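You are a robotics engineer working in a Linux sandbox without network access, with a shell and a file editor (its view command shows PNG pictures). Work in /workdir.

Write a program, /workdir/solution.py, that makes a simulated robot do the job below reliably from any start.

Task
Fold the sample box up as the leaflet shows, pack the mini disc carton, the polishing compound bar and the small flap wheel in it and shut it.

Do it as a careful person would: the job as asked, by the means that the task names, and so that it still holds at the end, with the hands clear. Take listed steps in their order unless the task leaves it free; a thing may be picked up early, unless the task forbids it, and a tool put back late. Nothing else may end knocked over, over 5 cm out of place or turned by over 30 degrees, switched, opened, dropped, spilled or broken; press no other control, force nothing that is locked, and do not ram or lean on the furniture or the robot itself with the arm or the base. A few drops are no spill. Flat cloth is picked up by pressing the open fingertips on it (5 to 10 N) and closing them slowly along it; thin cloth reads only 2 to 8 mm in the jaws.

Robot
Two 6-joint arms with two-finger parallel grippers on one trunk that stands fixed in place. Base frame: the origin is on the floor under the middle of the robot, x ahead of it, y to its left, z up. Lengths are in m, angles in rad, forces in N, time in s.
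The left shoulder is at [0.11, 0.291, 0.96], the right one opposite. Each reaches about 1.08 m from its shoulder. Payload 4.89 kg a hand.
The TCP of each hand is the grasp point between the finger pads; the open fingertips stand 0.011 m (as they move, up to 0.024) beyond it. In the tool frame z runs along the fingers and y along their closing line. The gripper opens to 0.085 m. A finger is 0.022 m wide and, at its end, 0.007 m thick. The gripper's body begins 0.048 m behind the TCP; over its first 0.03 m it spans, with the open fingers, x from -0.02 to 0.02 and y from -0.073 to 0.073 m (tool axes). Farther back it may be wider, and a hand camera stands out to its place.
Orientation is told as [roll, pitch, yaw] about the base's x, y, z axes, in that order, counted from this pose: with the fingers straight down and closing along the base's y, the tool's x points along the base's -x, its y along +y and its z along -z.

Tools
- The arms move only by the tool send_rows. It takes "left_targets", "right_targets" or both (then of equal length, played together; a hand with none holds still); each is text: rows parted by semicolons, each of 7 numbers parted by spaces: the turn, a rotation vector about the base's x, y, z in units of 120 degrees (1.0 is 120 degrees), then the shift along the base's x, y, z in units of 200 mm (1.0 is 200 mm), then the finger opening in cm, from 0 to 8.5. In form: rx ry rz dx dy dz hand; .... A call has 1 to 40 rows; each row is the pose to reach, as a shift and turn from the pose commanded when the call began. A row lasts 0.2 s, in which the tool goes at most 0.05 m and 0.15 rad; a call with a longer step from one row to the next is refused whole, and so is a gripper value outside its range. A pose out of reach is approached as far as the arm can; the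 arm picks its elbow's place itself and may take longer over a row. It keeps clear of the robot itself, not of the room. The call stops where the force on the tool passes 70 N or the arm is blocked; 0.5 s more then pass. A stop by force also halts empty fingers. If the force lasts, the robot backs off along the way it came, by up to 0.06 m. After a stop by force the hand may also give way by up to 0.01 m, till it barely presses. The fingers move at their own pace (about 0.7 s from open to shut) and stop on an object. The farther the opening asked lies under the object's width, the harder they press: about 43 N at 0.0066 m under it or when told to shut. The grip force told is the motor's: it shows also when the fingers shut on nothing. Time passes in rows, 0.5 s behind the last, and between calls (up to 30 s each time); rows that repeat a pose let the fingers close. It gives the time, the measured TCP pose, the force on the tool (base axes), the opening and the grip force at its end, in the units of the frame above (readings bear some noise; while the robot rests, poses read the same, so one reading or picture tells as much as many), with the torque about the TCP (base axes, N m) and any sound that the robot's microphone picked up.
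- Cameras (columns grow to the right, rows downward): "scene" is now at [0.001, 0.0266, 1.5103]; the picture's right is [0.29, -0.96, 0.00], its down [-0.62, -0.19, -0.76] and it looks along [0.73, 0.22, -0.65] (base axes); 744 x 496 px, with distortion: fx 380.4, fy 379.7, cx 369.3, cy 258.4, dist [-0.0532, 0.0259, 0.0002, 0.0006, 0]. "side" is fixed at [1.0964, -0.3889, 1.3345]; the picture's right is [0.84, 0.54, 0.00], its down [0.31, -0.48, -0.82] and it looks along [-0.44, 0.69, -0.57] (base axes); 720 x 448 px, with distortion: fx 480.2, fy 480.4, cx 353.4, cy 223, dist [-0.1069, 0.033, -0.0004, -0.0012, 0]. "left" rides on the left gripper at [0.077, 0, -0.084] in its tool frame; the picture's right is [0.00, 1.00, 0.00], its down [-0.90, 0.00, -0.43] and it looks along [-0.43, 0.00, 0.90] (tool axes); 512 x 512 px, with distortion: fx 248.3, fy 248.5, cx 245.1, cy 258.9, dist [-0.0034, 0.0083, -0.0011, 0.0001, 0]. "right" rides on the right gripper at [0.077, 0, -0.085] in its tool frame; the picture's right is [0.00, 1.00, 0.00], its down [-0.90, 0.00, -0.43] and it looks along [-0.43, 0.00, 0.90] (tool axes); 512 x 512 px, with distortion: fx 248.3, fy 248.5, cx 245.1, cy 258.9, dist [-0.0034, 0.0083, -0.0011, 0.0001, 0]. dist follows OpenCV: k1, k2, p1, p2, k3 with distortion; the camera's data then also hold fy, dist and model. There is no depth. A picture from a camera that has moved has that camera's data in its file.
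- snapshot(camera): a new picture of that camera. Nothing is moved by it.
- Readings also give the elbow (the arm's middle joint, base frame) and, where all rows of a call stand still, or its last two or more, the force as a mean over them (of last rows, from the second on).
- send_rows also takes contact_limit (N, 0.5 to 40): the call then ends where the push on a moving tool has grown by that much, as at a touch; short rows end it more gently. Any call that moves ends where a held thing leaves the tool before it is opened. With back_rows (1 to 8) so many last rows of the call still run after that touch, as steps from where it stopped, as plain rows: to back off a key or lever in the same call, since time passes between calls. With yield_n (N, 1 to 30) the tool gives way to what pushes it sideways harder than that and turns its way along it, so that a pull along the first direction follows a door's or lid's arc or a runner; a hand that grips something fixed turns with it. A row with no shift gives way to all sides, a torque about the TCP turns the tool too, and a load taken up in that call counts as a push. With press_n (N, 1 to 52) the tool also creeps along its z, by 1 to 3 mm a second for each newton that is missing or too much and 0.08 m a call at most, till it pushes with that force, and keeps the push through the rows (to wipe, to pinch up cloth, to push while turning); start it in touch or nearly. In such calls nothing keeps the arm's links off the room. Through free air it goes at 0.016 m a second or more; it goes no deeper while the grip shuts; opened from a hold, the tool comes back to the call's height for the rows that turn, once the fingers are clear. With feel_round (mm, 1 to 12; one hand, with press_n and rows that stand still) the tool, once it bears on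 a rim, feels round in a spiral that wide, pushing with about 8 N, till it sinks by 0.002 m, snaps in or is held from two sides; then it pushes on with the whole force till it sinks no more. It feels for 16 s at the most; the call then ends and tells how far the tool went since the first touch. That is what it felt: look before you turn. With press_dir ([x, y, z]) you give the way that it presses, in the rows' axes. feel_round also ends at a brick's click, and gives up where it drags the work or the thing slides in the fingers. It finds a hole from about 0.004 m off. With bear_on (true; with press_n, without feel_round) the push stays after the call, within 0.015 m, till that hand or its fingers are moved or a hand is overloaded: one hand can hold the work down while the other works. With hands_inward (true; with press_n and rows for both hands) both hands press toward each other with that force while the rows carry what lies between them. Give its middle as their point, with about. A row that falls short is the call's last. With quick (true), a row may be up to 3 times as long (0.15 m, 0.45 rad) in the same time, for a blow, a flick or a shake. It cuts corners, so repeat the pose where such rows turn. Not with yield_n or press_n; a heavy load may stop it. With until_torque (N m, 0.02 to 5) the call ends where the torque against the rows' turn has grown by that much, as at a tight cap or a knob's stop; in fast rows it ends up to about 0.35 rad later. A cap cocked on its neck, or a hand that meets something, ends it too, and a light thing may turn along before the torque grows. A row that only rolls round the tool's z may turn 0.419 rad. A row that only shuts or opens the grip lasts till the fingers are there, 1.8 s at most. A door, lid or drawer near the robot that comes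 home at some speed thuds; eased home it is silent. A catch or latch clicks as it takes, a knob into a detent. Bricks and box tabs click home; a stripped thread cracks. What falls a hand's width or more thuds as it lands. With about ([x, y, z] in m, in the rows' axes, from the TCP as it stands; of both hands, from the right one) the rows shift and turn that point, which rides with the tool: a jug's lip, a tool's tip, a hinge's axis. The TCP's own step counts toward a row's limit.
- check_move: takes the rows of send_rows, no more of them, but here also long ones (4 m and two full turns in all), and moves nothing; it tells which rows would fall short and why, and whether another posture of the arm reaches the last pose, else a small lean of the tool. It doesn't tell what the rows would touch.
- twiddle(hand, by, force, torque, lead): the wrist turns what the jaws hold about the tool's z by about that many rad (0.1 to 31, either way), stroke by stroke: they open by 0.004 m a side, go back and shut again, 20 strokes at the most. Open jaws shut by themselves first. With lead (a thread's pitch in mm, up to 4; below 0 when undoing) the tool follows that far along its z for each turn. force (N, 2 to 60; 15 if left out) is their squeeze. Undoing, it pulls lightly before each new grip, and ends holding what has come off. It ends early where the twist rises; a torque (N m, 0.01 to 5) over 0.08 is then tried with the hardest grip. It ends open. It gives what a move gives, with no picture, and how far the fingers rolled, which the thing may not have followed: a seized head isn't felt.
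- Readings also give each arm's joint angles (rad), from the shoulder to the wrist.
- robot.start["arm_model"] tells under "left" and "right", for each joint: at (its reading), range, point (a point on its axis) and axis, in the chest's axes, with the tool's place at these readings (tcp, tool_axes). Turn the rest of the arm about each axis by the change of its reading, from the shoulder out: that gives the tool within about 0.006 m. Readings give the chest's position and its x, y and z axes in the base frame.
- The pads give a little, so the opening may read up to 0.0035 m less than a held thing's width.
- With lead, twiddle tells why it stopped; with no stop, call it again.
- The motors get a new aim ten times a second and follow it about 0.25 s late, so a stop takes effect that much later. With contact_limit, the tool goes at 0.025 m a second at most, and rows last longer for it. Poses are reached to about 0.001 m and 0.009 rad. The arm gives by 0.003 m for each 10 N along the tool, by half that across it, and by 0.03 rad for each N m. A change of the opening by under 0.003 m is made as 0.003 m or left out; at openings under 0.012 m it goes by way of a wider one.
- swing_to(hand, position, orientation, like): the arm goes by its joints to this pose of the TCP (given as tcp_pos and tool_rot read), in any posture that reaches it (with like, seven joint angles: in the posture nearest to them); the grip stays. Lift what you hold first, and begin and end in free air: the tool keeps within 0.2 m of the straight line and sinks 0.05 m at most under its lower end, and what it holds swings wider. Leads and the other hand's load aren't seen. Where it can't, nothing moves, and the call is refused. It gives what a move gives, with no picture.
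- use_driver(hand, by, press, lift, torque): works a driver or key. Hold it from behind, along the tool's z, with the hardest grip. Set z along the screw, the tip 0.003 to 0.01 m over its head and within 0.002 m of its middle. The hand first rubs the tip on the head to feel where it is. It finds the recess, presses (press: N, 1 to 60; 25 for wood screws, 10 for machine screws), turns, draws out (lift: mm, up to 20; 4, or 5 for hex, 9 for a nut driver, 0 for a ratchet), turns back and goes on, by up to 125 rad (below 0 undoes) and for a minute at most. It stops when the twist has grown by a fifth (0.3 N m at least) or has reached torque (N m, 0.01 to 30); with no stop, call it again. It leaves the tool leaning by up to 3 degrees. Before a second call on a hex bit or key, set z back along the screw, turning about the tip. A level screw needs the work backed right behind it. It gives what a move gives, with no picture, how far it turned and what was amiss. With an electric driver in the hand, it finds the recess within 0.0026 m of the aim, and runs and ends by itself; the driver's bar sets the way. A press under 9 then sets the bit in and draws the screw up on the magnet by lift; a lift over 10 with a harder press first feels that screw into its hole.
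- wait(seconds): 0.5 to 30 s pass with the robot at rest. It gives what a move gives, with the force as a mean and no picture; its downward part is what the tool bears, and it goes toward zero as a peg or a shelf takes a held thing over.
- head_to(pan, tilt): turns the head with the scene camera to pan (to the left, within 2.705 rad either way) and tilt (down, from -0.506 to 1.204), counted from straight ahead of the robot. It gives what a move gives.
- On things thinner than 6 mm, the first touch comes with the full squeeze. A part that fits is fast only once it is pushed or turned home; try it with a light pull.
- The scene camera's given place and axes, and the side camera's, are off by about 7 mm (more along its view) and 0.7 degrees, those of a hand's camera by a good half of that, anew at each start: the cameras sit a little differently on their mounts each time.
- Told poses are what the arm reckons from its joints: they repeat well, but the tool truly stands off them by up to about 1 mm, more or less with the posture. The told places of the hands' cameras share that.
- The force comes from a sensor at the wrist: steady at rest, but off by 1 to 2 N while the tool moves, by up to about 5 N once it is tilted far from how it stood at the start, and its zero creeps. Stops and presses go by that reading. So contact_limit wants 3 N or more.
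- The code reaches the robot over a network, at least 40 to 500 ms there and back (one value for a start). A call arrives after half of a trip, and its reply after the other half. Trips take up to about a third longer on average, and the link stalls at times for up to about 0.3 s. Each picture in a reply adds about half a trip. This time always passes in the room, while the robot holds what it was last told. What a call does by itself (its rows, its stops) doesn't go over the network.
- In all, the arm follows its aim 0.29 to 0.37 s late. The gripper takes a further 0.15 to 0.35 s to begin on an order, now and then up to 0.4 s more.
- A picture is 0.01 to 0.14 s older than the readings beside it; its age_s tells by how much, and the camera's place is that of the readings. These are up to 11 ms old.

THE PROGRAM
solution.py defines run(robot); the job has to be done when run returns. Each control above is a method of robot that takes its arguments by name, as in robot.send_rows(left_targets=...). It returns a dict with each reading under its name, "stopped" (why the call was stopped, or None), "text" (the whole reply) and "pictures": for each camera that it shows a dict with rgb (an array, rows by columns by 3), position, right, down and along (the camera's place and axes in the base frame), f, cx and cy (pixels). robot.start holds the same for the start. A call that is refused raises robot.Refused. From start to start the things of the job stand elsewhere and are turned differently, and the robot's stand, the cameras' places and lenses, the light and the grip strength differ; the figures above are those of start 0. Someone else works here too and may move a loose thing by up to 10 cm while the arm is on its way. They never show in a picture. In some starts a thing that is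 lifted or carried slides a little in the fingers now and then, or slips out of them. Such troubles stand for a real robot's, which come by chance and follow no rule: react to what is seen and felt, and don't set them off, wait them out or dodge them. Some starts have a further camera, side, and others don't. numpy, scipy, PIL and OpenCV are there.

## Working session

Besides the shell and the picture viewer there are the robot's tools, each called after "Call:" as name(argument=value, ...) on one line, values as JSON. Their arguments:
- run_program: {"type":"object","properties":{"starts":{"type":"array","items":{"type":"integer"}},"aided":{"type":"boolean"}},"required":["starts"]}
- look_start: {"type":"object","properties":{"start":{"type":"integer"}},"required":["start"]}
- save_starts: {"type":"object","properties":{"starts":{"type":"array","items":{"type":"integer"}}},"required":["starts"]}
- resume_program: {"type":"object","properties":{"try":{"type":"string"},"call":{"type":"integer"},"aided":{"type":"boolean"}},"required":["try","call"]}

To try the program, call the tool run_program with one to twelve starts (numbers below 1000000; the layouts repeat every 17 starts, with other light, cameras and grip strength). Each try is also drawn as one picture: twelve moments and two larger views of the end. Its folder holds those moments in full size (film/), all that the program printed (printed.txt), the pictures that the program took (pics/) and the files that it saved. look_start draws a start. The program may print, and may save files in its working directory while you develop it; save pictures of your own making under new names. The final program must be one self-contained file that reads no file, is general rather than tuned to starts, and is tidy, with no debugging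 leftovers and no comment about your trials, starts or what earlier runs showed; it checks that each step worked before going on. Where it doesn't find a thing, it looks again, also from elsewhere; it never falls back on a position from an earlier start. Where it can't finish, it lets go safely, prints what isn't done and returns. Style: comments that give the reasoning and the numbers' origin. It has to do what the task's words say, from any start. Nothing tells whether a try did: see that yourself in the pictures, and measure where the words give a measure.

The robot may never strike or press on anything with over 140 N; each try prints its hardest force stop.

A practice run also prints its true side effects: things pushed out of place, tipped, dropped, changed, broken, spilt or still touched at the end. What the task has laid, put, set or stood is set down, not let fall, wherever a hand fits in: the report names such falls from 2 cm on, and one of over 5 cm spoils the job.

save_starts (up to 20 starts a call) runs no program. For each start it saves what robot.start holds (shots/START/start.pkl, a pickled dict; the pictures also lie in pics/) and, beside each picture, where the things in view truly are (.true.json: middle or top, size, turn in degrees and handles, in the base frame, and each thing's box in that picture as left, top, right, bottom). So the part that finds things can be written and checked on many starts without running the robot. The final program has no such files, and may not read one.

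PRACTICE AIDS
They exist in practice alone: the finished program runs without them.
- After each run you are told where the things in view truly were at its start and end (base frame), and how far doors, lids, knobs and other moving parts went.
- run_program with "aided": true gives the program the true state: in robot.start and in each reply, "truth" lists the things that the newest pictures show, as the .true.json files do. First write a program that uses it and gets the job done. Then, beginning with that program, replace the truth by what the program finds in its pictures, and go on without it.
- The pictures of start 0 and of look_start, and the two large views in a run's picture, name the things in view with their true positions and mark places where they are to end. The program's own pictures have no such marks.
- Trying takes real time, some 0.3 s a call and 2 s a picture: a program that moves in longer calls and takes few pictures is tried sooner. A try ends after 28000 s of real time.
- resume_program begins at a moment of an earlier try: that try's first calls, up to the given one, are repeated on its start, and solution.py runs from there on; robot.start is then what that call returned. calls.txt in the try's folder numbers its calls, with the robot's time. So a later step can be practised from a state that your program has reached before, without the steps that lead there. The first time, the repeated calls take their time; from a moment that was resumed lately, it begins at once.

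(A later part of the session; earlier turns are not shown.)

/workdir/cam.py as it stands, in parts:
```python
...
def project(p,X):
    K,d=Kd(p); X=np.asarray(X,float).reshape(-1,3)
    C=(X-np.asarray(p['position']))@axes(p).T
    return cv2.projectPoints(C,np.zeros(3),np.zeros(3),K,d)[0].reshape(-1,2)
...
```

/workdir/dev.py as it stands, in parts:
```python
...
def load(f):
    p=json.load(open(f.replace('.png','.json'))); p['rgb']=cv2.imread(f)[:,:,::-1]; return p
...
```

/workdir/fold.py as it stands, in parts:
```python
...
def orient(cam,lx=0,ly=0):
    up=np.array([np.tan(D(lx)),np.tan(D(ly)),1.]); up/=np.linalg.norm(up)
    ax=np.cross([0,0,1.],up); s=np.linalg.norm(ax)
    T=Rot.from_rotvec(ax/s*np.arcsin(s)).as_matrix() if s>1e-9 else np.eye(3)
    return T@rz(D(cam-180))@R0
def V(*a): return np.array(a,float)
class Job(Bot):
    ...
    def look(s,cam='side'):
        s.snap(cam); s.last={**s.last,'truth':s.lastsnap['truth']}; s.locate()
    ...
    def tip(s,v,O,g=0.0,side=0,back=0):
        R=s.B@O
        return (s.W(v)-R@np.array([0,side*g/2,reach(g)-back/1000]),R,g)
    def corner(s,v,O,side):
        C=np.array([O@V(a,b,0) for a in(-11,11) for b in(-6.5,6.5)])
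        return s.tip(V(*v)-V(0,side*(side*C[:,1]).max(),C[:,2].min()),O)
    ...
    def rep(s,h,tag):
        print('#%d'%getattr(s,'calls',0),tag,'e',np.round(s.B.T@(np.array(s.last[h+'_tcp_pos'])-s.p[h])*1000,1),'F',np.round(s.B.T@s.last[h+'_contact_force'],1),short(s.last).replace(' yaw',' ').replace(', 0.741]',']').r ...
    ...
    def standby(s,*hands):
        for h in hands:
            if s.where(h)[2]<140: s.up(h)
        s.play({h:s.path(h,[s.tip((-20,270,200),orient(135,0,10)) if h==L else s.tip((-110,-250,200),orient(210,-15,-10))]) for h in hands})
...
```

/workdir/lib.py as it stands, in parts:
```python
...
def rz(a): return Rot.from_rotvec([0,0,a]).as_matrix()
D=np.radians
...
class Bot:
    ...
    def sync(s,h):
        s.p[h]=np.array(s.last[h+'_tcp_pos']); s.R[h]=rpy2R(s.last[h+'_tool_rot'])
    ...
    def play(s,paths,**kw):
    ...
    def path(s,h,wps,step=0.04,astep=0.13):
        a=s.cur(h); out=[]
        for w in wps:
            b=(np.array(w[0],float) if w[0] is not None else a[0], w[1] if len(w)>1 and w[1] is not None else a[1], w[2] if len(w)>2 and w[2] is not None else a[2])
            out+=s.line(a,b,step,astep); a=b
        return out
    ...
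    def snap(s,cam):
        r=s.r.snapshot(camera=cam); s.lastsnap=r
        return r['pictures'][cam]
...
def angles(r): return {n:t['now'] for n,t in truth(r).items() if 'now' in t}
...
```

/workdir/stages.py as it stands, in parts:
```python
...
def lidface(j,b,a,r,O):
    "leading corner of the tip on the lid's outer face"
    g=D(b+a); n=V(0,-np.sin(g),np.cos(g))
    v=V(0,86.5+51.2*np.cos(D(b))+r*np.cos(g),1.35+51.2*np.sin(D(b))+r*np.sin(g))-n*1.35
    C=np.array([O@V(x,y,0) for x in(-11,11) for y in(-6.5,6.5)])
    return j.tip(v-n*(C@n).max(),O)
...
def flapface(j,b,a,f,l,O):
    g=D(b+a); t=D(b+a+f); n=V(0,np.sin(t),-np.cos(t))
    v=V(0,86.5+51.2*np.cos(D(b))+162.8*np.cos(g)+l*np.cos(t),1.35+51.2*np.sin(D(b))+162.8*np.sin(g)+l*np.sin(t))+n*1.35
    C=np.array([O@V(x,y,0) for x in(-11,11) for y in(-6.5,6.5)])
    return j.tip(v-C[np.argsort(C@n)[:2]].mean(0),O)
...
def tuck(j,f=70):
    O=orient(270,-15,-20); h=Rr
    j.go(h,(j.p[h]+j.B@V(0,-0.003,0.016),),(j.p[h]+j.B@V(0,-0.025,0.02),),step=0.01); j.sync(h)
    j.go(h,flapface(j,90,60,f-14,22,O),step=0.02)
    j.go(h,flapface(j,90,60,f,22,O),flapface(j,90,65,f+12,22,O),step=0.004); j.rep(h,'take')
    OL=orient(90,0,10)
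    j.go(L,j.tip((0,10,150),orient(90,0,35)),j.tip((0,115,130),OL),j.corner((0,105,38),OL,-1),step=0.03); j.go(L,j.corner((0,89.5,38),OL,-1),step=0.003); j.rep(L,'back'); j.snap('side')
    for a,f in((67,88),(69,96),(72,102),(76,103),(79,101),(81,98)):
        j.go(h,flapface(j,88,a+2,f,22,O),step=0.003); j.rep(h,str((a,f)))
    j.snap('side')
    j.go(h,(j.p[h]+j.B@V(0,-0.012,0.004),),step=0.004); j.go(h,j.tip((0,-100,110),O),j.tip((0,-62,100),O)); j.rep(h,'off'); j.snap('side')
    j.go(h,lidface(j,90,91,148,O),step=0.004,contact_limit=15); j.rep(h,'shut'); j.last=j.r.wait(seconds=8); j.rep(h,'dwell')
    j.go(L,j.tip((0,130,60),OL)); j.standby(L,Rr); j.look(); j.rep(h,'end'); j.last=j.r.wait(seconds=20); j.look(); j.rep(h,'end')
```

Call:
resume_program(try="045_start13", call=225, aided=true)

```text
start 13: the program ran to its end; ended at 626 s after 26 calls; force stops 0; side effects: none; picture: runs/046_start13/film.png
truly, at the start (base frame, m): sample box middle [0.73, -0.069, 0.741], turned -3.0 degrees; mini disc carton middle [0.683, -0.404, 0.75], turned 58.0 degrees; sample box inside top [0.73, -0.067, 0.743], turned -3.0 degrees; polishing compound bar middle [0.845, -0.463, 0.75], turned -105.0 degrees; small flap wheel middle [0.89, -0.325, 0.75], turned -159.0 degrees; sample box left back ear middle [0.619, 0.048, 0.741], turned to 0.0 degrees (shut 90.0, open 0.0); sample box left lid wing middle [0.635, 0.159, 0.741], turned to 0.0 degrees (shut 90.0, open 0.0); sample box back wall middle [0.736, 0.043, 0.741], turned to -0.0 degrees (shut 90.0, open 0.0); sample box lid middle [0.741, 0.15, 0.741], turned to 0.0 degrees (shut 90.0, open 0.0); sample box left side middle [0.613, -0.063, 0.741], turned to 0.0 degrees (shut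 90.0, open 0.0); sample box right back ear middle [0.853, 0.037, 0.741], turned to 0.0 degrees (shut 90.0, open 0.0); sample box lid flap middle [0.747, 0.252, 0.741], turned to 0.0 degrees (shut 90.0, open 0.0); sample box right lid wing middle [0.848, 0.148, 0.741], turned to 0.0 degrees (shut 90.0, open 0.0); sample box left front ear middle [0.608, -0.176, 0.741], turned to -0.0 degrees (shut 90.0, open 0.0); sample box right side middle [0.847, -0.075, 0.741], turned to 0.0 degrees (shut 90.0, open 0.0); sample box front wall middle [0.725, -0.181, 0.741], turned to -0.0 degrees (shut 90.0, open 0.0)
truly, at the end (base frame, m): sample box middle [0.669, 0.064, 0.741], turned -4.0 degrees; mini disc carton middle [0.683, -0.404, 0.75], turned 58.0 degrees; sample box inside top [0.669, 0.066, 0.743], turned -4.0 degrees; polishing compound bar middle [0.845, -0.463, 0.75], turned -105.0 degrees; small flap wheel middle [0.89, -0.325, 0.75], turned -159.0 degrees; sample box lid flap middle [0.681, 0.224, 0.931], turned to 70.6 degrees (shut 90.0, open 0.0); sample box lid middle [0.681, 0.219, 0.841], turned to 50.5 degrees (shut 90.0, open 0.0); sample box left lid wing middle [0.595, 0.207, 0.849], turned to 95.4 degrees (shut 90.0, open 0.0); sample box left front ear middle [0.601, -0.015, 0.766], turned to 89.6 degrees (shut 90.0, open 0.0); sample box wall top middle [0.663, -0.019, 0.792], turned to 93.5 degrees (shut 90.0, open 0.0); sample box right lid wing middle [0.763, 0.195, 0.849], turned to 98.9 degrees (shut 90.0, open 0.0); sample box front wall middle [0.663, -0.023, 0.767], turned to 89.5 degrees (shut 90.0, open 0.0); sample box inner wall middle [0.663, -0.016, 0.767], turned to 85.6 degrees (shut 90.0, open 0.0); sample box left side middle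 [0.578, 0.071, 0.767], turned to 91.3 degrees (shut 90.0, open 0.0); sample box back wall middle [0.677, 0.174, 0.752], turned to 23.7 degrees (shut 90.0, open 0.0); sample box left back ear middle [0.613, 0.152, 0.766], turned to 89.8 degrees (shut 90.0, open 0.0)
truly, parts that move: sample box left back ear turns from 90 (shut) to 0 (open) degrees: 0 at the start, 0 to 90 on the way, 89.8 at the end; sample box left lid wing turns from 90 (shut) to 0 (open) degrees: 0 at the start, 0 to 160.6 on the way, 95.4 at the end; sample box back wall turns from 90 (shut) to 0 (open) degrees: -0 at the start, -0.2 to 90.5 on the way, 23.7 at the end; sample box lid turns from 90 (shut) to 0 (open) degrees: 0 at the start, 0 to 90.3 on the way, 50.5 at the end; sample box left side turns from 90 (shut) to 0 (open) degrees: 0 at the start, 0 to 91.4 on the way, 91.3 at the end; sample box right back ear turns from 90 (shut) to 0 (open) degrees: 0 at the start, 0 to 87.5 on the way, 87.4 at the end; sample box lid flap turns from 90 (shut) to 0 (open) degrees: 0 at the start, 0 to 119.5 on the way, 70.6 at the end; sample box right lid wing turns from 90 (shut) to 0 (open) degrees: 0 at the start, 0 to 99.1 on the way, 98.9 at the end
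#4 take e [ 1.  -2.  -2.5] F [ 3.8 -6.5 -3.5] [0.671, 0.11]  -4.0 bw=89 lid=58 lf=82 
#6 back e [ 3.   3.5 10.2] F [ 0.5  9.7 27.6] [0.671, 0.069, 0.765]  -5.0 tilt 16 bw=16 lid=90 lf=86 
#8 (67, 88) e [ 0.4 -0.1  0.2] F [0.4 0.  1.1] [0.671, 0.069, 0.765]  -5.0 tilt 16 bw=16 lid=90 lf=86 
#9 (69, 96) e [-0.   0.2 -0.2] F [ 0.1 -0.5  1.4] [0.671, 0.069, 0.765]  -5.0 tilt 16 bw=16 lid=90 lf=86 
#10 (72, 102) e [-0.3  0.   0.1] F [ 0.3 -0.2  1.5] [0.671, 0.069, 0.765]  -5.0 tilt 16 bw=16 lid=90 lf=86 
#11 (76, 103) e [-0.3  0.2  0.1] F [ 0.  -0.4  1.3] [0.671, 0.069, 0.765]  -5.0 tilt 15 bw=15 lid=90 lf=86 
#12 (79, 101) e [-0.1 -0.2 -0.4] F [ 0.1 -0.2  1.6] [0.67, 0.068, 0.761]  -5.0 tilt 13 bw=13 lid=90 lf=86 
#13 (81, 98) e [-0.2 -0.2  0. ] F [ 0.2 -0.1  1.1] [0.67, 0.067, 0.759]  -5.0 tilt 11 bw=11 lid=90 lf=86 
#16 off e [ 0.4 -0.6 -1. ] F [ 0.1 -1.   1.3] [0.67, 0.066, 0.754]  -5.0 tilt 9 bw=8 lid=90 lf=86 
#18 shut e [ 0.2 -0.9 -0.5] F [0.6 0.2 1.1] [0.67, 0.066, 0.754]  -5.0 tilt 9 bw=8 lid=90 lf=86 
#19 dwell e [-0.1 -1.  -0.9] F [ 0.3 -0.5  1.5] [0.67, 0.066, 0.754]  -5.0 tilt 9 bw=8 lid=90 lf=86 
#24 end e [-0.2  0.4 -0.1] F [ 0.2 -0.3  0.8] [0.669, 0.064]  -4.0 bw=24 lid=50 lf=71 
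#26 end e [-0.2  0.5  0. ] F [-0.1  0.1  0.6] [0.669, 0.064]  -4.0 bw=24 lid=50 lf=71
```

View /workdir/runs/046_start13/film.png

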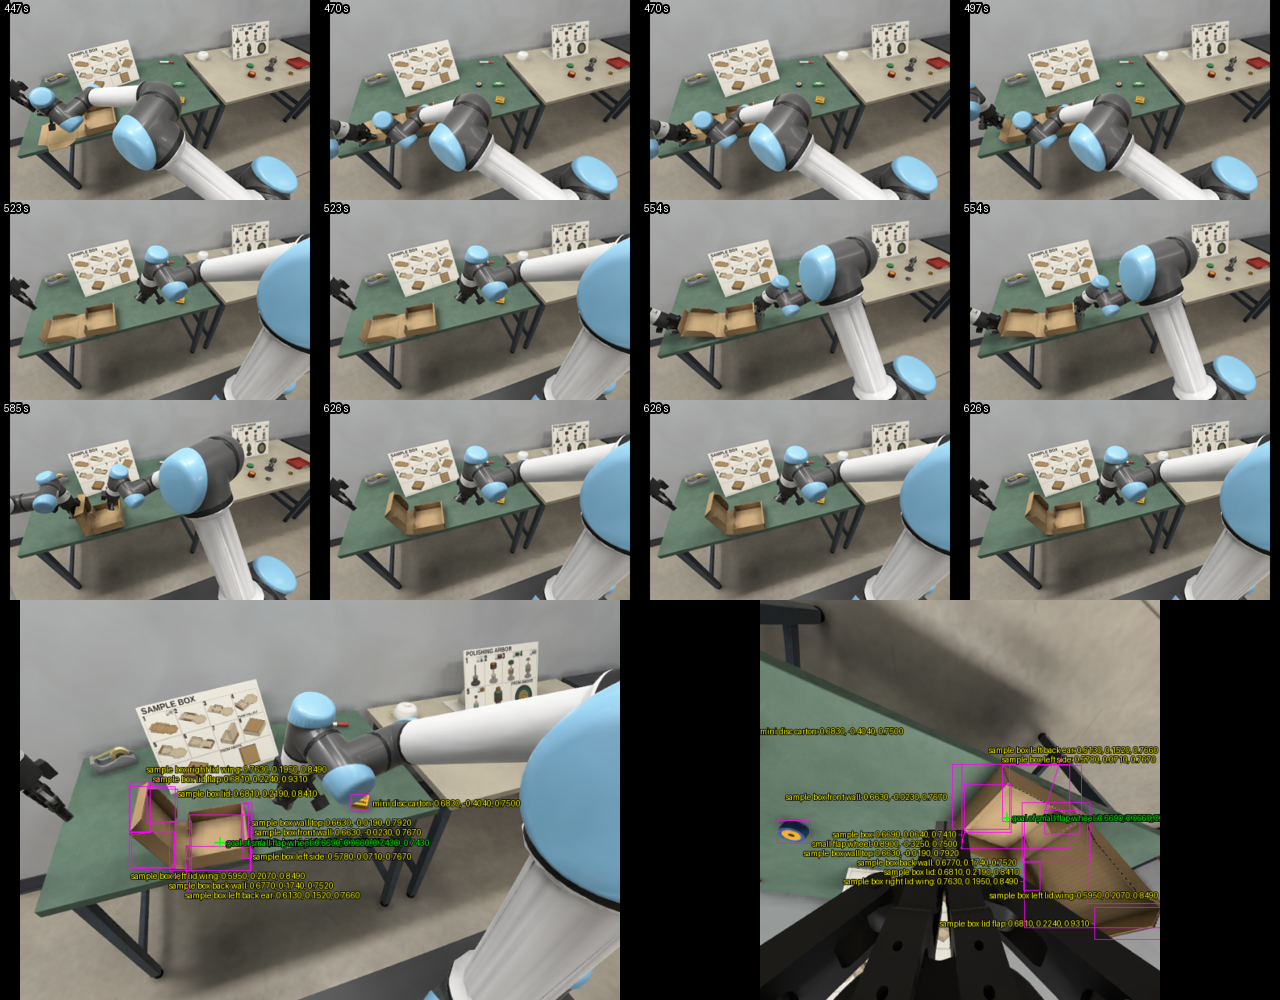

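```bash
cd /workdir; python3 - <<'E'
s=open('stages.py').read()
s=s.replace("    j.go(h,flapface(j,90,60,f-14,22,O),step=0.02)\n","    j.go(h,j.corner((0,-108,135),O,1),flapface(j,90,58,f-14,22,O),step=0.02)\n")
s=s.replace("j.go(h,flapface(j,90,60,f,22,O),flapface(j,90,65,f+12,22,O),step=0.004); j.rep(h,'take')\n","j.go(h,flapface(j,90,59,f,22,O),flapface(j,90,60,f+8,22,O),flapface(j,90,65,f+10,22,O),step=0.004); j.rep(h,'take')\n    if angles(j.last).get('lid',64)<62: j.snap('side'); return\n")
open('stages.py','w').write(s)
E
```

```text
(no output)
```

Call:
resume_program(try="045_start13", call=225, aided=true)

```text
start 13: the program ran to its end; ended at 625 s after 26 calls; force stops 0; side effects: none; picture: runs/047_start13/film.png
truly, at the start (base frame, m): sample box middle [0.73, -0.069, 0.741], turned -3.0 degrees; mini disc carton middle [0.683, -0.404, 0.75], turned 58.0 degrees; sample box inside top [0.73, -0.067, 0.743], turned -3.0 degrees; polishing compound bar middle [0.845, -0.463, 0.75], turned -105.0 degrees; small flap wheel middle [0.89, -0.325, 0.75], turned -159.0 degrees; sample box left back ear middle [0.619, 0.048, 0.741], turned to 0.0 degrees (shut 90.0, open 0.0); sample box left lid wing middle [0.635, 0.159, 0.741], turned to 0.0 degrees (shut 90.0, open 0.0); sample box back wall middle [0.736, 0.043, 0.741], turned to -0.0 degrees (shut 90.0, open 0.0); sample box lid middle [0.741, 0.15, 0.741], turned to 0.0 degrees (shut 90.0, open 0.0); sample box left side middle [0.613, -0.063, 0.741], turned to 0.0 degrees (shut 90.0, open 0.0); sample box right back ear middle [0.853, 0.037, 0.741], turned to 0.0 degrees (shut 90.0, open 0.0); sample box lid flap middle [0.747, 0.252, 0.741], turned to 0.0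 degrees (shut 90.0, open 0.0); sample box right lid wing middle [0.848, 0.148, 0.741], turned to 0.0 degrees (shut 90.0, open 0.0); sample box left front ear middle [0.608, -0.176, 0.741], turned to -0.0 degrees (shut 90.0, open 0.0); sample box right side middle [0.847, -0.075, 0.741], turned to 0.0 degrees (shut 90.0, open 0.0); sample box front wall middle [0.725, -0.181, 0.741], turned to -0.0 degrees (shut 90.0, open 0.0)
truly, at the end (base frame, m): sample box middle [0.669, 0.085, 0.741], turned -4.0 degrees; mini disc carton middle [0.683, -0.404, 0.75], turned 58.0 degrees; sample box inside top [0.669, 0.087, 0.743], turned -4.0 degrees; polishing compound bar middle [0.845, -0.463, 0.75], turned -105.0 degrees; small flap wheel middle [0.89, -0.325, 0.75], turned -159.0 degrees; sample box lid middle [0.677, 0.199, 0.862], turned to 44.1 degrees (shut 90.0, open 0.0); sample box lid flap middle [0.675, 0.173, 0.949], turned to 70.6 degrees (shut 90.0, open 0.0); sample box left lid wing middle [0.591, 0.185, 0.864], turned to 95.4 degrees (shut 90.0, open 0.0); sample box right lid wing middle [0.759, 0.173, 0.864], turned to 98.9 degrees (shut 90.0, open 0.0); sample box wall top middle [0.663, 0.002, 0.792], turned to 93.6 degrees (shut 90.0, open 0.0); sample box front wall middle [0.663, -0.001, 0.767], turned to 89.5 degrees (shut 90.0, open 0.0); sample box back wall middle [0.676, 0.188, 0.761], turned to 49.7 degrees (shut 90.0, open 0.0); sample box left back ear middle [0.613, 0.173, 0.766], turned to 89.3 degrees (shut 90.0, open 0.0); sample box left side middle [0.578, 0.092, 0.767], turned to 91.4 degrees (shut 90.0, open 0.0); sample box right back ear middle [0.737, 0.165, 0.766], turned to 88.2 degrees (shut 90.0, open 0.0); sample box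 right side middle [0.76, 0.079, 0.767], turned to 91.3 degrees (shut 90.0, open 0.0)
truly, parts that move: sample box left back ear turns from 90 (shut) to 0 (open) degrees: 0 at the start, 0 to 90 on the way, 89.3 at the end; sample box left lid wing turns from 90 (shut) to 0 (open) degrees: 0 at the start, 0 to 95.5 on the way, 95.4 at the end; sample box back wall turns from 90 (shut) to 0 (open) degrees: -0 at the start, -0 to 90.5 on the way, 49.7 at the end; sample box lid turns from 90 (shut) to 0 (open) degrees: 0 at the start, 0 to 79 on the way, 44.1 at the end; sample box left side turns from 90 (shut) to 0 (open) degrees: 0 at the start, 0 to 91.4 on the way, 91.4 at the end; sample box right back ear turns from 90 (shut) to 0 (open) degrees: 0 at the start, 0 to 90 on the way, 88.2 at the end; sample box lid flap turns from 90 (shut) to 0 (open) degrees: 0 at the start, 0 to 102.9 on the way, 70.6 at the end; sample box right lid wing turns from 90 (shut) to 0 (open) degrees: 0 at the start, 0 to 99 on the way, 98.9 at the end
#4 take e [ 0.4 -0.  -0. ] F [ 0.7 -0.6  2. ] [0.671, 0.116]  -4.0 bw=90 lid=65 lf=72 
#6 back e [-0.  -0.4  0. ] F [0.2 1.7 0.7] [0.671, 0.113]  -4.0 bw=90 lid=64 lf=81 
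#8 (67, 88) e [ 0.5 -0.7 -0.3] F [ 0.  -1.7  2.5] [0.672, 0.113]  -4.0 bw=90 lid=66 lf=90 
#9 (69, 96) e [ 0.3 -0.6  0.2] F [-0.5 -2.1  2.7] [0.671, 0.113]  -4.0 bw=90 lid=68 lf=97 
#10 (72, 102) e [ 0.3 -0.9 -0.1] F [ 0.5 -2.5  2.1] [0.671, 0.113]  -4.0 bw=90 lid=71 lf=101 
#11 (76, 103) e [ 0.6 -0.5  0.3] F [ 0.4 -2.5  2.2] [0.672, 0.113]  -4.0 bw=90 lid=75 lf=103 
#12 (79, 101) e [ 0.1 -0.5 -0.1] F [ 0.7 -1.6  2. ] [0.671, 0.113]  -4.0 bw=90 lid=78 lf=101 
#13 (81, 98) e [ 0.1 -0.3  1.7] F [ 0.3 -1.2  4.7] [0.671, 0.113, 0.742]  -4.0 bw=90 lid=79 lf=99 
#16 off e [ 0.   0.  -0.7] F [ 0.2 -0.7  1.1] [0.669, 0.085]  -4.0 bw=58 lid=44 lf=71 
#18 shut e [-0.1 -0.7 -0.5] F [ 0.3 -0.6  1.5] [0.669, 0.085]  -4.0 bw=58 lid=44 lf=71 
#19 dwell e [-0.  -0.7 -0.3] F [ 0.3 -0.4  1.6] [0.669, 0.085]  -4.0 bw=58 lid=44 lf=71 
#24 end e [ 0.1  0.1 -0.3] F [ 0.1 -0.3  0.5] [0.669, 0.085]  -4.0 bw=50 lid=44 lf=71 
#26 end e [ 0.2  0.2 -0.1] F [ 0.  -0.4  0.6] [0.669, 0.085]  -4.0 bw=50 lid=44 lf=71
```

```bash
cd /workdir
cat >> stages.py <<'E'
def tuck(j,f=70):
    O=orient(270,-15,-20); h=Rr; OL=orient(90,0,35)
    j.go(L,lidface(j,90,59,80,OL),lidface(j,90,60,50,OL),step=0.01); j.rep(L,'L')
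    j.go(h,(j.p[h]+j.B@V(0,-0.003,0.016),),(j.p[h]+j.B@V(0,-0.025,0.02),),step=0.01); j.sync(h)
    j.go(h,j.corner((0,-115,110),O,1),step=0.02)
    j.go(L,lidface(j,90,71,50,OL),step=0.003); j.rep(L,'L')
    j.go(h,flapface(j,90,68,f-14,22,O),step=0.02)
    for a,f in((68,85),(69,95),(70,102),(76,103),(80,101)):
        j.play({h:j.path(h,[flapface(j,90,a-1,f,24-(a-68)*0.6,O)],0.003),L:j.path(L,[lidface(j,90,a+3,50,OL)],0.0015)}); j.rep(h,str((a,f)))
    j.go(h,(j.p[h]+j.B@V(0,-0.012,0.004),),step=0.004); j.go(h,j.tip((0,-100,110),O),j.tip((0,-62,100),O)); j.rep(L,'off')
    j.go(L,lidface(j,90,93,50,OL),step=0.002); j.rep(L,'shut')
    j.go(h,lidface(j,90,91.5,148,O),step=0.004,contact_limit=15); j.rep(h,'shut')
    j.go(L,j.tip((0,130,100),OL)); j.last=j.r.wait(seconds=15); j.rep(h,'dwell')
    for a in(90,89,87,84,80):
        j.go(h,lidface(j,90,a,148,O),step=0.002); j.rep(h,str(a))
    j.standby(L,Rr); j.look(); j.rep(h,'end'); j.last=j.r.wait(seconds=20); j.look(); j.rep(h,'end')
E
```

```text
(no output)
```

Call:
resume_program(try="045_start13", call=225, aided=true)

```text
start 13: the program ran to its end; ended at 636 s after 28 calls; force stops 0; side effects: none; picture: runs/048_start13/film.png
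truly, at the start (base frame, m): sample box middle [0.73, -0.069, 0.741], turned -3.0 degrees; mini disc carton middle [0.683, -0.404, 0.75], turned 58.0 degrees; sample box inside top [0.73, -0.067, 0.743], turned -3.0 degrees; polishing compound bar middle [0.845, -0.463, 0.75], turned -105.0 degrees; small flap wheel middle [0.89, -0.325, 0.75], turned -159.0 degrees; sample box left back ear middle [0.619, 0.048, 0.741], turned to 0.0 degrees (shut 90.0, open 0.0); sample box left lid wing middle [0.635, 0.159, 0.741], turned to 0.0 degrees (shut 90.0, open 0.0); sample box back wall middle [0.736, 0.043, 0.741], turned to -0.0 degrees (shut 90.0, open 0.0); sample box lid middle [0.741, 0.15, 0.741], turned to 0.0 degrees (shut 90.0, open 0.0); sample box left side middle [0.613, -0.063, 0.741], turned to 0.0 degrees (shut 90.0, open 0.0); sample box right back ear middle [0.853, 0.037, 0.741], turned to 0.0 degrees (shut 90.0, open 0.0); sample box lid flap middle [0.747, 0.252, 0.741], turned to 0.0 degrees (shut 90.0, open 0.0); sample box right lid wing middle [0.848, 0.148, 0.741], turned to 0.0 degrees (shut 90.0, open 0.0); sample box left front ear middle [0.608, -0.176, 0.741], turned to -0.0 degrees (shut 90.0, open 0.0); sample box right side middle [0.847, -0.075, 0.741], turned to 0.0 degrees (shut 90.0, open 0.0); sample box front wall middle [0.725, -0.181, 0.741], turned to -0.0 degrees (shut 90.0, open 0.0)
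truly, at the end (base frame, m): mini disc carton middle [0.683, -0.404, 0.75], turned 58.0 degrees; polishing compound bar middle [0.845, -0.463, 0.75], turned -105.0 degrees; small flap wheel middle [0.89, -0.325, 0.75], turned -159.0 degrees; sample box wall top middle [0.666, 0.029, 0.792], turned to 93.6 degrees (shut 90.0, open 0.0); sample box back wall middle [0.676, 0.2, 0.767], turned to 87.7 degrees (shut 90.0, open 0.0); sample box front wall middle [0.666, 0.025, 0.767], turned to 89.5 degrees (shut 90.0, open 0.0); sample box lid flap middle [0.666, 0.037, 0.765], turned to 85.2 degrees (shut 90.0, open 0.0); sample box lid middle [0.671, 0.119, 0.789], turned to 94.5 degrees (shut 90.0, open 0.0); sample box left side middle [0.58, 0.118, 0.767], turned to 91.4 degrees (shut 90.0, open 0.0); sample box left lid wing middle [0.586, 0.122, 0.769], turned to 95.5 degrees (shut 90.0, open 0.0); sample box right side middle [0.762, 0.107, 0.767], turned to 91.3 degrees (shut 90.0, open 0.0)
truly, parts that move: sample box left back ear turns from 90 (shut) to 0 (open) degrees: 0 at the start, 0 to 90 on the way, 89.5 at the end; sample box left lid wing turns from 90 (shut) to 0 (open) degrees: 0 at the start, 0 to 95.5 on the way, 95.5 at the end; sample box back wall turns from 90 (shut) to 0 (open) degrees: -0 at the start, -0 to 90.5 on the way, 87.7 at the end; sample box lid turns from 90 (shut) to 0 (open) degrees: 0 at the start, 0 to 94.5 on the way, 94.5 at the end; sample box left side turns from 90 (shut) to 0 (open) degrees: 0 at the start, 0 to 91.4 on the way, 91.4 at the end; sample box right back ear turns from 90 (shut) to 0 (open) degrees: 0 at the start, 0 to 90 on the way, 89.5 at the end; sample box lid flap turns from 90 (shut) to 0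 (open) degrees: 0 at the start, 0 to 97.5 on the way, 85.2 at the end; sample box right lid wing turns from 90 (shut) to 0 (open) degrees: 0 at the start, 0 to 99 on the way, 98.9 at the end
#2 L e [0.2 0.3 0.2] F [ 1.7 -2.6  5.2] [0.671, 0.112]  -4.0 bw=90 lid=59 lf=70 
#5 L e [ 0.4  0.2 -0.3] F [ 1.9 -1.1  4.6] [0.671, 0.111]  -4.0 bw=90 lid=70 lf=70 
#7 (68, 85) e [ 0.3 -0.5 -0. ] F [-0.4 -2.7  1.8] [0.671, 0.111]  -4.0 bw=90 lid=71 lf=76 
#8 (69, 95) e [ 0.3 -1.1  1.2] F [ 0.2 -3.9  1.8] [0.671, 0.111]  -4.0 bw=89 lid=72 lf=88 
#9 (70, 102) e [ 0.4 -1.4  0.7] F [ 0.3 -4.9  1.6] [0.671, 0.111]  -3.0 bw=88 lid=74 lf=94 
#10 (76, 103) e [ 0.4 -0.9  0.4] F [ 1.4 -4.7  1.5] [0.672, 0.111]  -4.0 bw=88 lid=79 lf=98 
#11 (80, 101) e [ 0.6 -0.7  0. ] F [-0.1 -3.4  1.7] [0.672, 0.111]  -4.0 bw=89 lid=82 lf=98 
#13 off e [ 0.4 -0.1 -0.7] F [ 1.3 -1.6  4.1] [0.671, 0.111]  -4.0 bw=89 lid=85 lf=93 
#14 shut e [ 0.1 -0.1  0.2] F [ 1.6 -1.1  7.7] [0.671, 0.111]  -4.0 bw=90 lid=92 lf=88 
#15 shut e [-0.6 -0.4  0. ] F [ 0.  -0.3  1.1] [0.671, 0.111]  -4.0 bw=90 lid=92 lf=88 
#17 dwell e [-0.1 -0.1  0.2] F [-0.1 -0.3  1.1] [0.671, 0.112]  -3.0 bw=88 lid=94 lf=85 
#18 90 e [ 0.3 -0.2  0.2] F [ 0.6 -0.5  0.5] [0.671, 0.112]  -3.0 bw=88 lid=94 lf=85 
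#19 89 e [ 0.1 -0.5  0. ] F [ 0.2 -0.6  0.4] [0.671, 0.112]  -3.0 bw=88 lid=94 lf=85 
#20 87 e [ 0.3 -0.4  0. ] F [ 0.2 -0.7  0.3] [0.671, 0.112]  -3.0 bw=88 lid=94 lf=85 
#21 84 e [-0.3 -0.2  0. ] F [ 0.3 -0.2  0.6] [0.671, 0.112]  -3.0 bw=88 lid=94 lf=85 
#22 80 e [ 0.4 -0.3 -0.4] F [ 0.4 -0.5  0.5] [0.671, 0.112]  -3.0 bw=88 lid=94 lf=85 
#26 end e [-0.1  0.3 -0.2] F [ 0.4 -0.3  0.7] [0.671, 0.112]  -3.0 bw=88 lid=94 lf=85 
#28 end e [-0.1  0.6 -0.1] F [ 0.1 -0.3  0.4] [0.671, 0.112]  -3.0 bw=88 lid=94 lf=85
```

```bash
cd /workdir
python3 - <<'E'
import cv2,numpy as np,json,glob
ims=[cv2.resize(cv2.imread(glob.glob(f'shots/{i}/pics/*scene.png')[0]),(400,267),interpolation=cv2.INTER_AREA) for i in range(17)]
ims+=[ims[0]*0]*3
cv2.imwrite('v/a.png',np.vstack([np.hstack(ims[i:i+4]) for i in range(0,20,4)]))
for i in range(17):
    T={}
    for f in glob.glob(f'shots/{i}/pics/*.true.json'):
        d=json.load(open(f)); 
        for t in (d if isinstance(d,list) else d.get('things',d)): T[t['name']]=t
    s='%2d '%i
    for n in('sample box','mini disc carton','polishing compound bar','small flap wheel'):
        if n in T:
            c=T[n]['centre']; s+=' | %.3f %6.3f %4d'%(c[0],c[1],T[n]['yaw'])+' R%.2f L%.2f'%(np.hypot(c[0]-.06,c[1]+.42),np.hypot(c[0]-.06,c[1]-.42))
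    print(s)
E
```

```text
 0  | 0.756  0.353   46 R1.04 L0.70 | 1.027  0.248  160 R1.18 L0.98 | 0.945  0.038 -157 R1.00 L0.96 | 0.872  0.114  -63 R0.97 L0.87
 1  | 0.759 -0.199   -1 R0.73 L0.93 | 0.666 -0.516   62 R0.61 L1.12 | 0.861 -0.507  -60 R0.81 L1.23 | 0.922 -0.404   -7 R0.86 L1.19
 2  | 0.799 -0.124   -3 R0.80 L0.92 | 0.687 -0.404   67 R0.63 L1.04 | 0.938 -0.541  -49 R0.89 L1.30 | 0.899 -0.420   55 R0.84 L1.19
 3  | 0.792 -0.108  -21 R0.80 L0.90 | 0.675 -0.362 -101 R0.62 L0.99 | 0.765 -0.448 -146 R0.71 L1.12 | 0.861 -0.543  119 R0.81 L1.25
 4  | 0.817 -0.115   14 R0.82 L0.93 | 0.731 -0.478 -128 R0.67 L1.12 | 0.805 -0.389 -166 R0.75 L1.10 | 1.003 -0.396 -159 R0.94 L1.25
 5  | 0.817 -0.074    2 R0.83 L0.90 | 0.985 -0.351  -86 R0.93 L1.20 | 0.725 -0.438  174 R0.67 L1.09 | 0.859 -0.430  -11 R0.80 L1.17
 6  | 0.770 -0.118  -32 R0.77 L0.89 | 0.689 -0.394  140 R0.63 L1.03 | 0.809 -0.462  177 R0.75 L1.16 | 0.982 -0.400   98 R0.92 L1.23
 7  | 0.761  0.320   43 R1.02 L0.71 | 0.898  0.062   56 R0.97 L0.91 | 1.030  0.147  -46 R1.12 L1.01 | 1.005 -0.030  125 R1.02 L1.05
 8  | 0.786 -0.099    8 R0.79 L0.89 | 0.713 -0.395  125 R0.65 L1.04 | 0.821 -0.387  156 R0.76 L1.11 | 0.727 -0.491  -90 R0.67 L1.13
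 9  | 0.844 -0.119   22 R0.84 L0.95 | 0.660 -0.266 -167 R0.62 L0.91 | 0.864 -0.418   94 R0.80 L1.16 | 0.953 -0.348 -108 R0.90 L1.18
10  | 0.725  0.404   65 R1.06 L0.67 | 0.892  0.201  -40 R1.04 L0.86 | 0.863  0.104  -27 R0.96 L0.86 | 0.972  0.110  -68 R1.05 L0.96
11  | 0.785 -0.042    1 R0.82 L0.86 | 0.779 -0.468  100 R0.72 L1.14 | 0.858 -0.397   72 R0.80 L1.14 | 0.706 -0.320   67 R0.65 L0.98
12  | 0.736 -0.026  -11 R0.78 L0.81 | 0.799 -0.477   70 R0.74 L1.16 | 1.038 -0.343  -12 R0.98 L1.24 | 0.824 -0.355  -35 R0.77 L1.09
13  | 0.730 -0.069   -3 R0.76 L0.83 | 0.683 -0.404   58 R0.62 L1.03 | 0.845 -0.463 -105 R0.79 L1.18 | 0.890 -0.325 -159 R0.84 L1.12
14  | 0.743 -0.094   -6 R0.76 L0.85 | 0.648 -0.413  -91 R0.59 L1.02 | 0.825 -0.395  -96 R0.77 L1.12 | 0.915 -0.504  154 R0.86 L1.26
15  | 0.742 -0.119    9 R0.75 L0.87 | 0.712 -0.376  -90 R0.65 L1.03 | 0.843 -0.519   49 R0.79 L1.22 | 0.921 -0.402  -90 R0.86 L1.19
16  | 0.792 -0.056   21 R0.82 L0.87 | 0.724 -0.377 -113 R0.67 L1.04 | 0.890 -0.517  -56 R0.84 L1.25 | 0.974 -0.397   26 R0.91 L1.23
```

View /workdir/v/a.png

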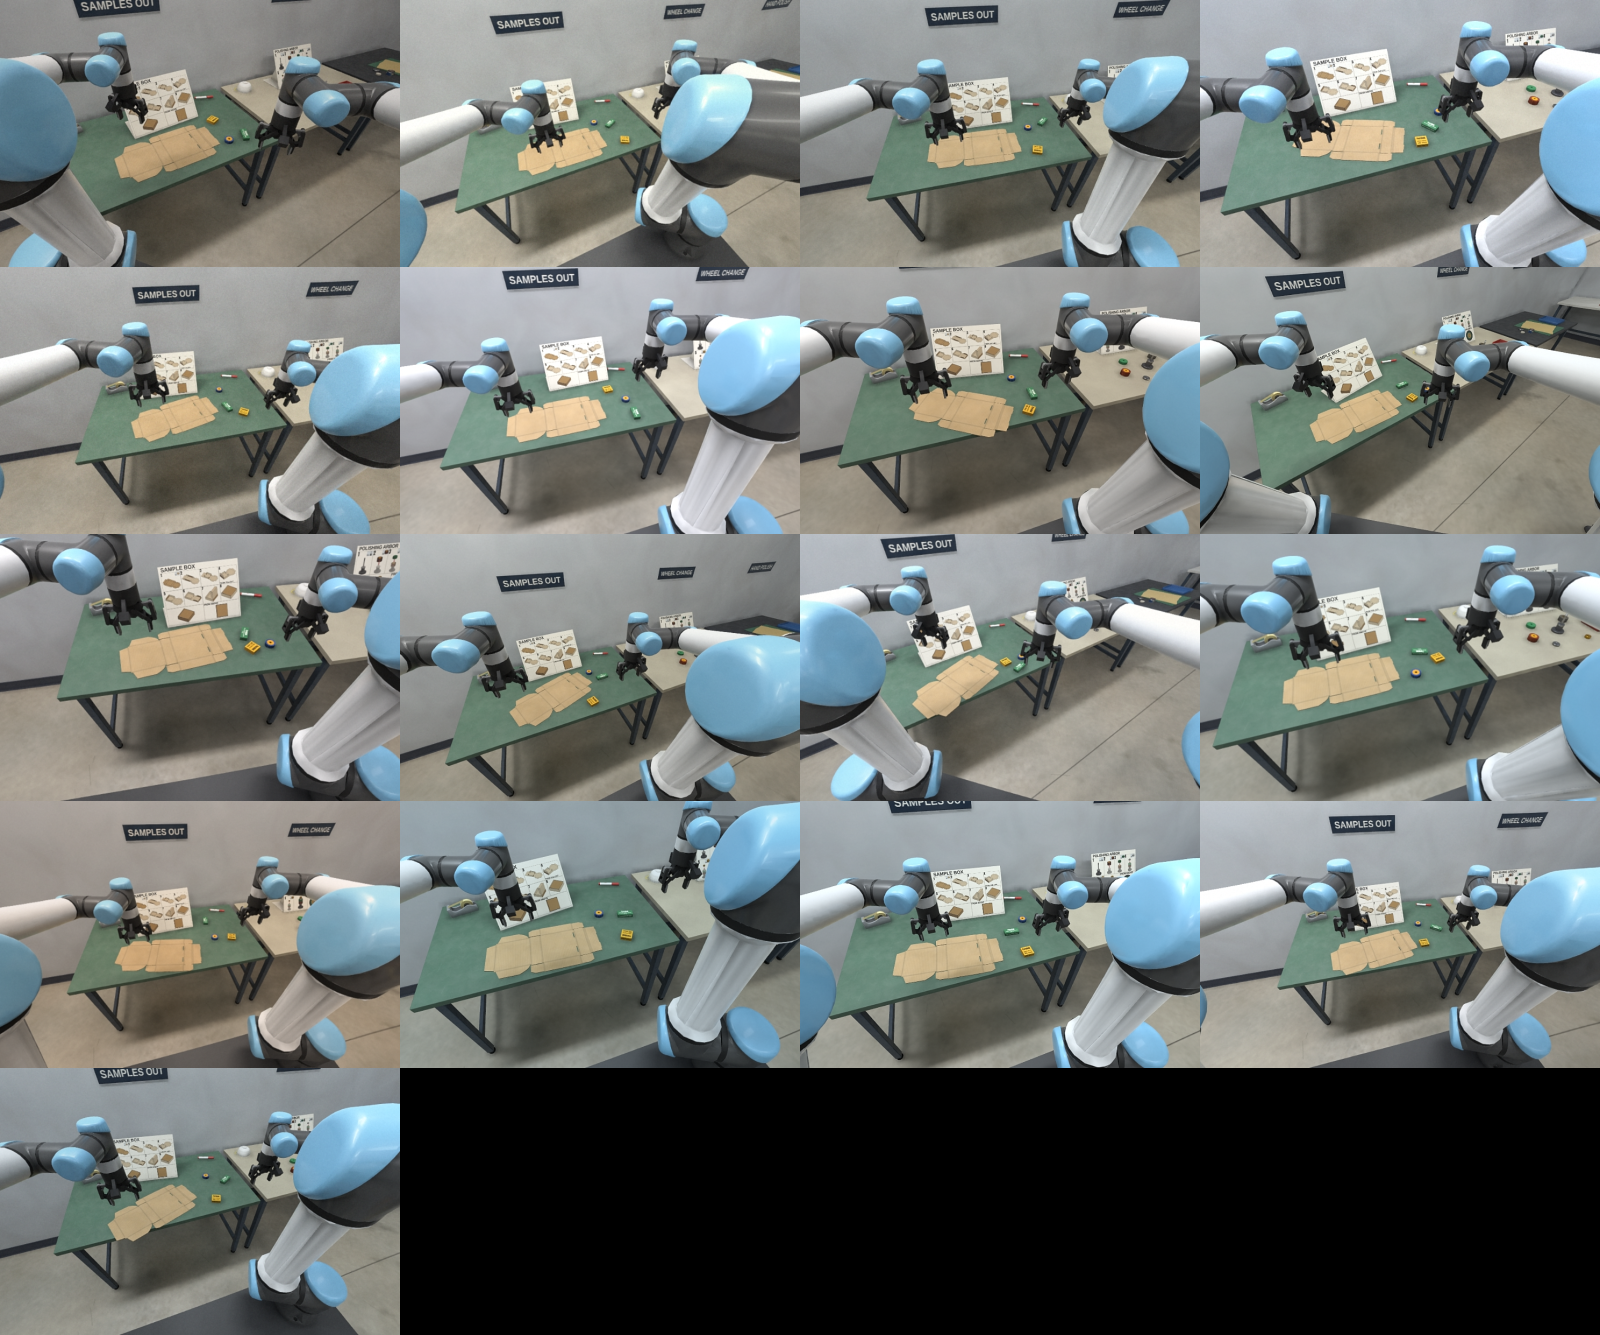

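```bash
cd /workdir; cat cam.py dev.py; cat shots/0/pics/*left.json; python3 - <<'E'
import pickle,glob,json
from dev import *
from lib import *
def tr(i):
    T={}
    for f in glob.glob(f'shots/{i}/pics/*.true.json'):
        d=json.load(open(f)); 
        for t in (d if isinstance(d,list) else d.get('things',d)): T[t['name']]=t
    return T
for i in (0,1,3,6,7,9,12,13,15):
    st=pickle.load(open(f'shots/{i}/start.pkl','rb')); T=tr(i); b=T['sample box']; B=rz(D(b['yaw']))
    s='%2d'%i
    for cam in('scene','left'):
        p=st['pictures'][cam]; im=cv2.blur(p['rgb'].astype(np.float32),(3,3))
        for nm,pts in(('card',[(0,0),(40,40),(-40,-40),(0,220),(-100,0)]),('tab',[(170,0),(170,100),(0,400),(170,-100),(170,-200)]),('floor',[(-450,-100),(-400,-200),(-420,-300)])):
            u=project(p,[np.array(b['centre'])+B@np.array([x,y,0])/1000 for x,y in pts]).round().astype(int)
            u=u[(u[:,0]>=0)&(u[:,1]>=0)&(u[:,0]<im.shape[1])&(u[:,1]<im.shape[0])]
            if len(u)==0: continue
            c=np.median(im[u[:,1],u[:,0]],0)
            s+=' %s %5.2f %5.2f %3d'%(nm,np.log(c[0]/c[1]),np.log(c[2]/c[1]),c[1])
        s+=' |'
    print(s)
print(p.keys())
E
```

```text
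import numpy as np, cv2
def Kd(p):
    K=np.array([[p['f'],0,p['cx']],[0,p.get('fy',p['f']),p['cy']],[0,0,1.]])
    return K,np.array(p.get('dist',[0]*5),float)
def axes(p): return np.array([p['right'],p['down'],p['along']],float)
def project(p,X):
    K,d=Kd(p); X=np.asarray(X,float).reshape(-1,3)
    C=(X-np.asarray(p['position']))@axes(p).T
    return cv2.projectPoints(C,np.zeros(3),np.zeros(3),K,d)[0].reshape(-1,2)
def rays(p,uv):
    K,d=Kd(p); uv=np.asarray(uv,float).reshape(-1,1,2)
    n=cv2.undistortPoints(uv,K,d).reshape(-1,2)
    return np.c_[n,np.ones(len(n))]@axes(p)
def onplane(p,uv,z):
    r=rays(p,uv); o=np.asarray(p['position'])
    return o+r*((z-o[2])/r[:,2])[:,None]
import json,cv2,numpy as np,glob
from cam import *
def load(f):
    p=json.load(open(f.replace('.png','.json'))); p['rgb']=cv2.imread(f)[:,:,::-1]; return p
def rectify(p,c,yaw,z,x0,x1,y0,y1,res):
    X,Y=np.meshgrid(np.arange(x0,x1,res),np.arange(y0,y1,res),indexing='ij')
    cs,sn=np.cos(yaw),np.sin(yaw)
    P=np.stack([c[0]+cs*X-sn*Y,c[1]+sn*X+cs*Y,np.full_like(X,z)],-1)
    uv=project(p,P).reshape(*X.shape,2).astype(np.float32)
    return cv2.remap(np.ascontiguousarray(p['rgb'][:,:,::-1]),uv[...,0],uv[...,1],cv2.INTER_CUBIC)
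{"position": [0.4603, 0.4623, 1.1303], "right": [-0.0026, 1.0, -0.0025], "down": [0.9031, 0.0034, 0.4295], "along": [0.4295, -0.0012, -0.9031], "f": 248.3, "cx": 245.1, "cy": 258.9, "fy": 248.5, "dist": [-0.0034, 0.0083, -0.0011, 0.0001, 0], "model": "radial", "age_s": 0.126} 0 card  0.17 -0.30 161 tab  0.14 -0.28 158 floor  0.07 -0.12  80 | card  0.15 -0.31 173 tab -0.23 -0.17 123 |
 1 card  0.15 -0.28 193 tab -0.19 -0.17 141 floor  0.04 -0.15  95 | card  0.17 -0.25 196 tab -0.20 -0.15 147 |
 3 card  0.13 -0.24 200 tab -0.23 -0.11 145 floor  0.03 -0.13  82 | card  0.16 -0.23 183 tab -0.22 -0.13 135 |
 6 card  0.17 -0.29 168 tab -0.18 -0.18 121 floor  0.07 -0.15  75 | card  0.18 -0.30 162 tab -0.19 -0.16 117 floor  0.02 -0.01  88 |
 7 card  0.14 -0.28 182 tab -0.23 -0.17 129 floor  0.02 -0.11  90 | card  0.19 -0.33 182 tab -0.18 -0.20 132 |
 9 card  0.15 -0.28 167 tab -0.16 -0.18 119 floor  0.06 -0.16  76 | card  0.14 -0.27 201 tab -0.20 -0.14 150 |
12 card  0.21 -0.34 166 tab -0.15 -0.21 122 floor  0.12 -0.20  86 | card  0.13 -0.26 161 tab -0.24 -0.14 116 |
13 card  0.09 -0.25 172 tab -0.25 -0.12 123 floor -0.03 -0.09  84 | card  0.13 -0.26 166 tab -0.24 -0.12 119 |
15 card  0.14 -0.25 183 tab -0.22 -0.13 133 floor -0.09  0.04  51 | card  0.13 -0.30 167 tab -0.23 -0.17 120 |
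dict_keys(['position', 'right', 'down', 'along', 'f', 'cx', 'cy', 'fy', 'dist', 'model', 'age_s', 'rgb'])
```

```bash
cd /workdir; python3 - <<'E'
import cv2,numpy as np,glob
ims=[cv2.imread(glob.glob(f'shots/{i}/pics/*{c}.png')[0]) for i,c in((1,'left'),(12,'left'),(13,'left'),(13,'right'),(12,'right'),(7,'right'))]
cv2.imwrite('v/a.png',np.vstack([np.hstack(ims[i:i+3]) for i in(0,3)]))
E
```

```text
(no output)
```

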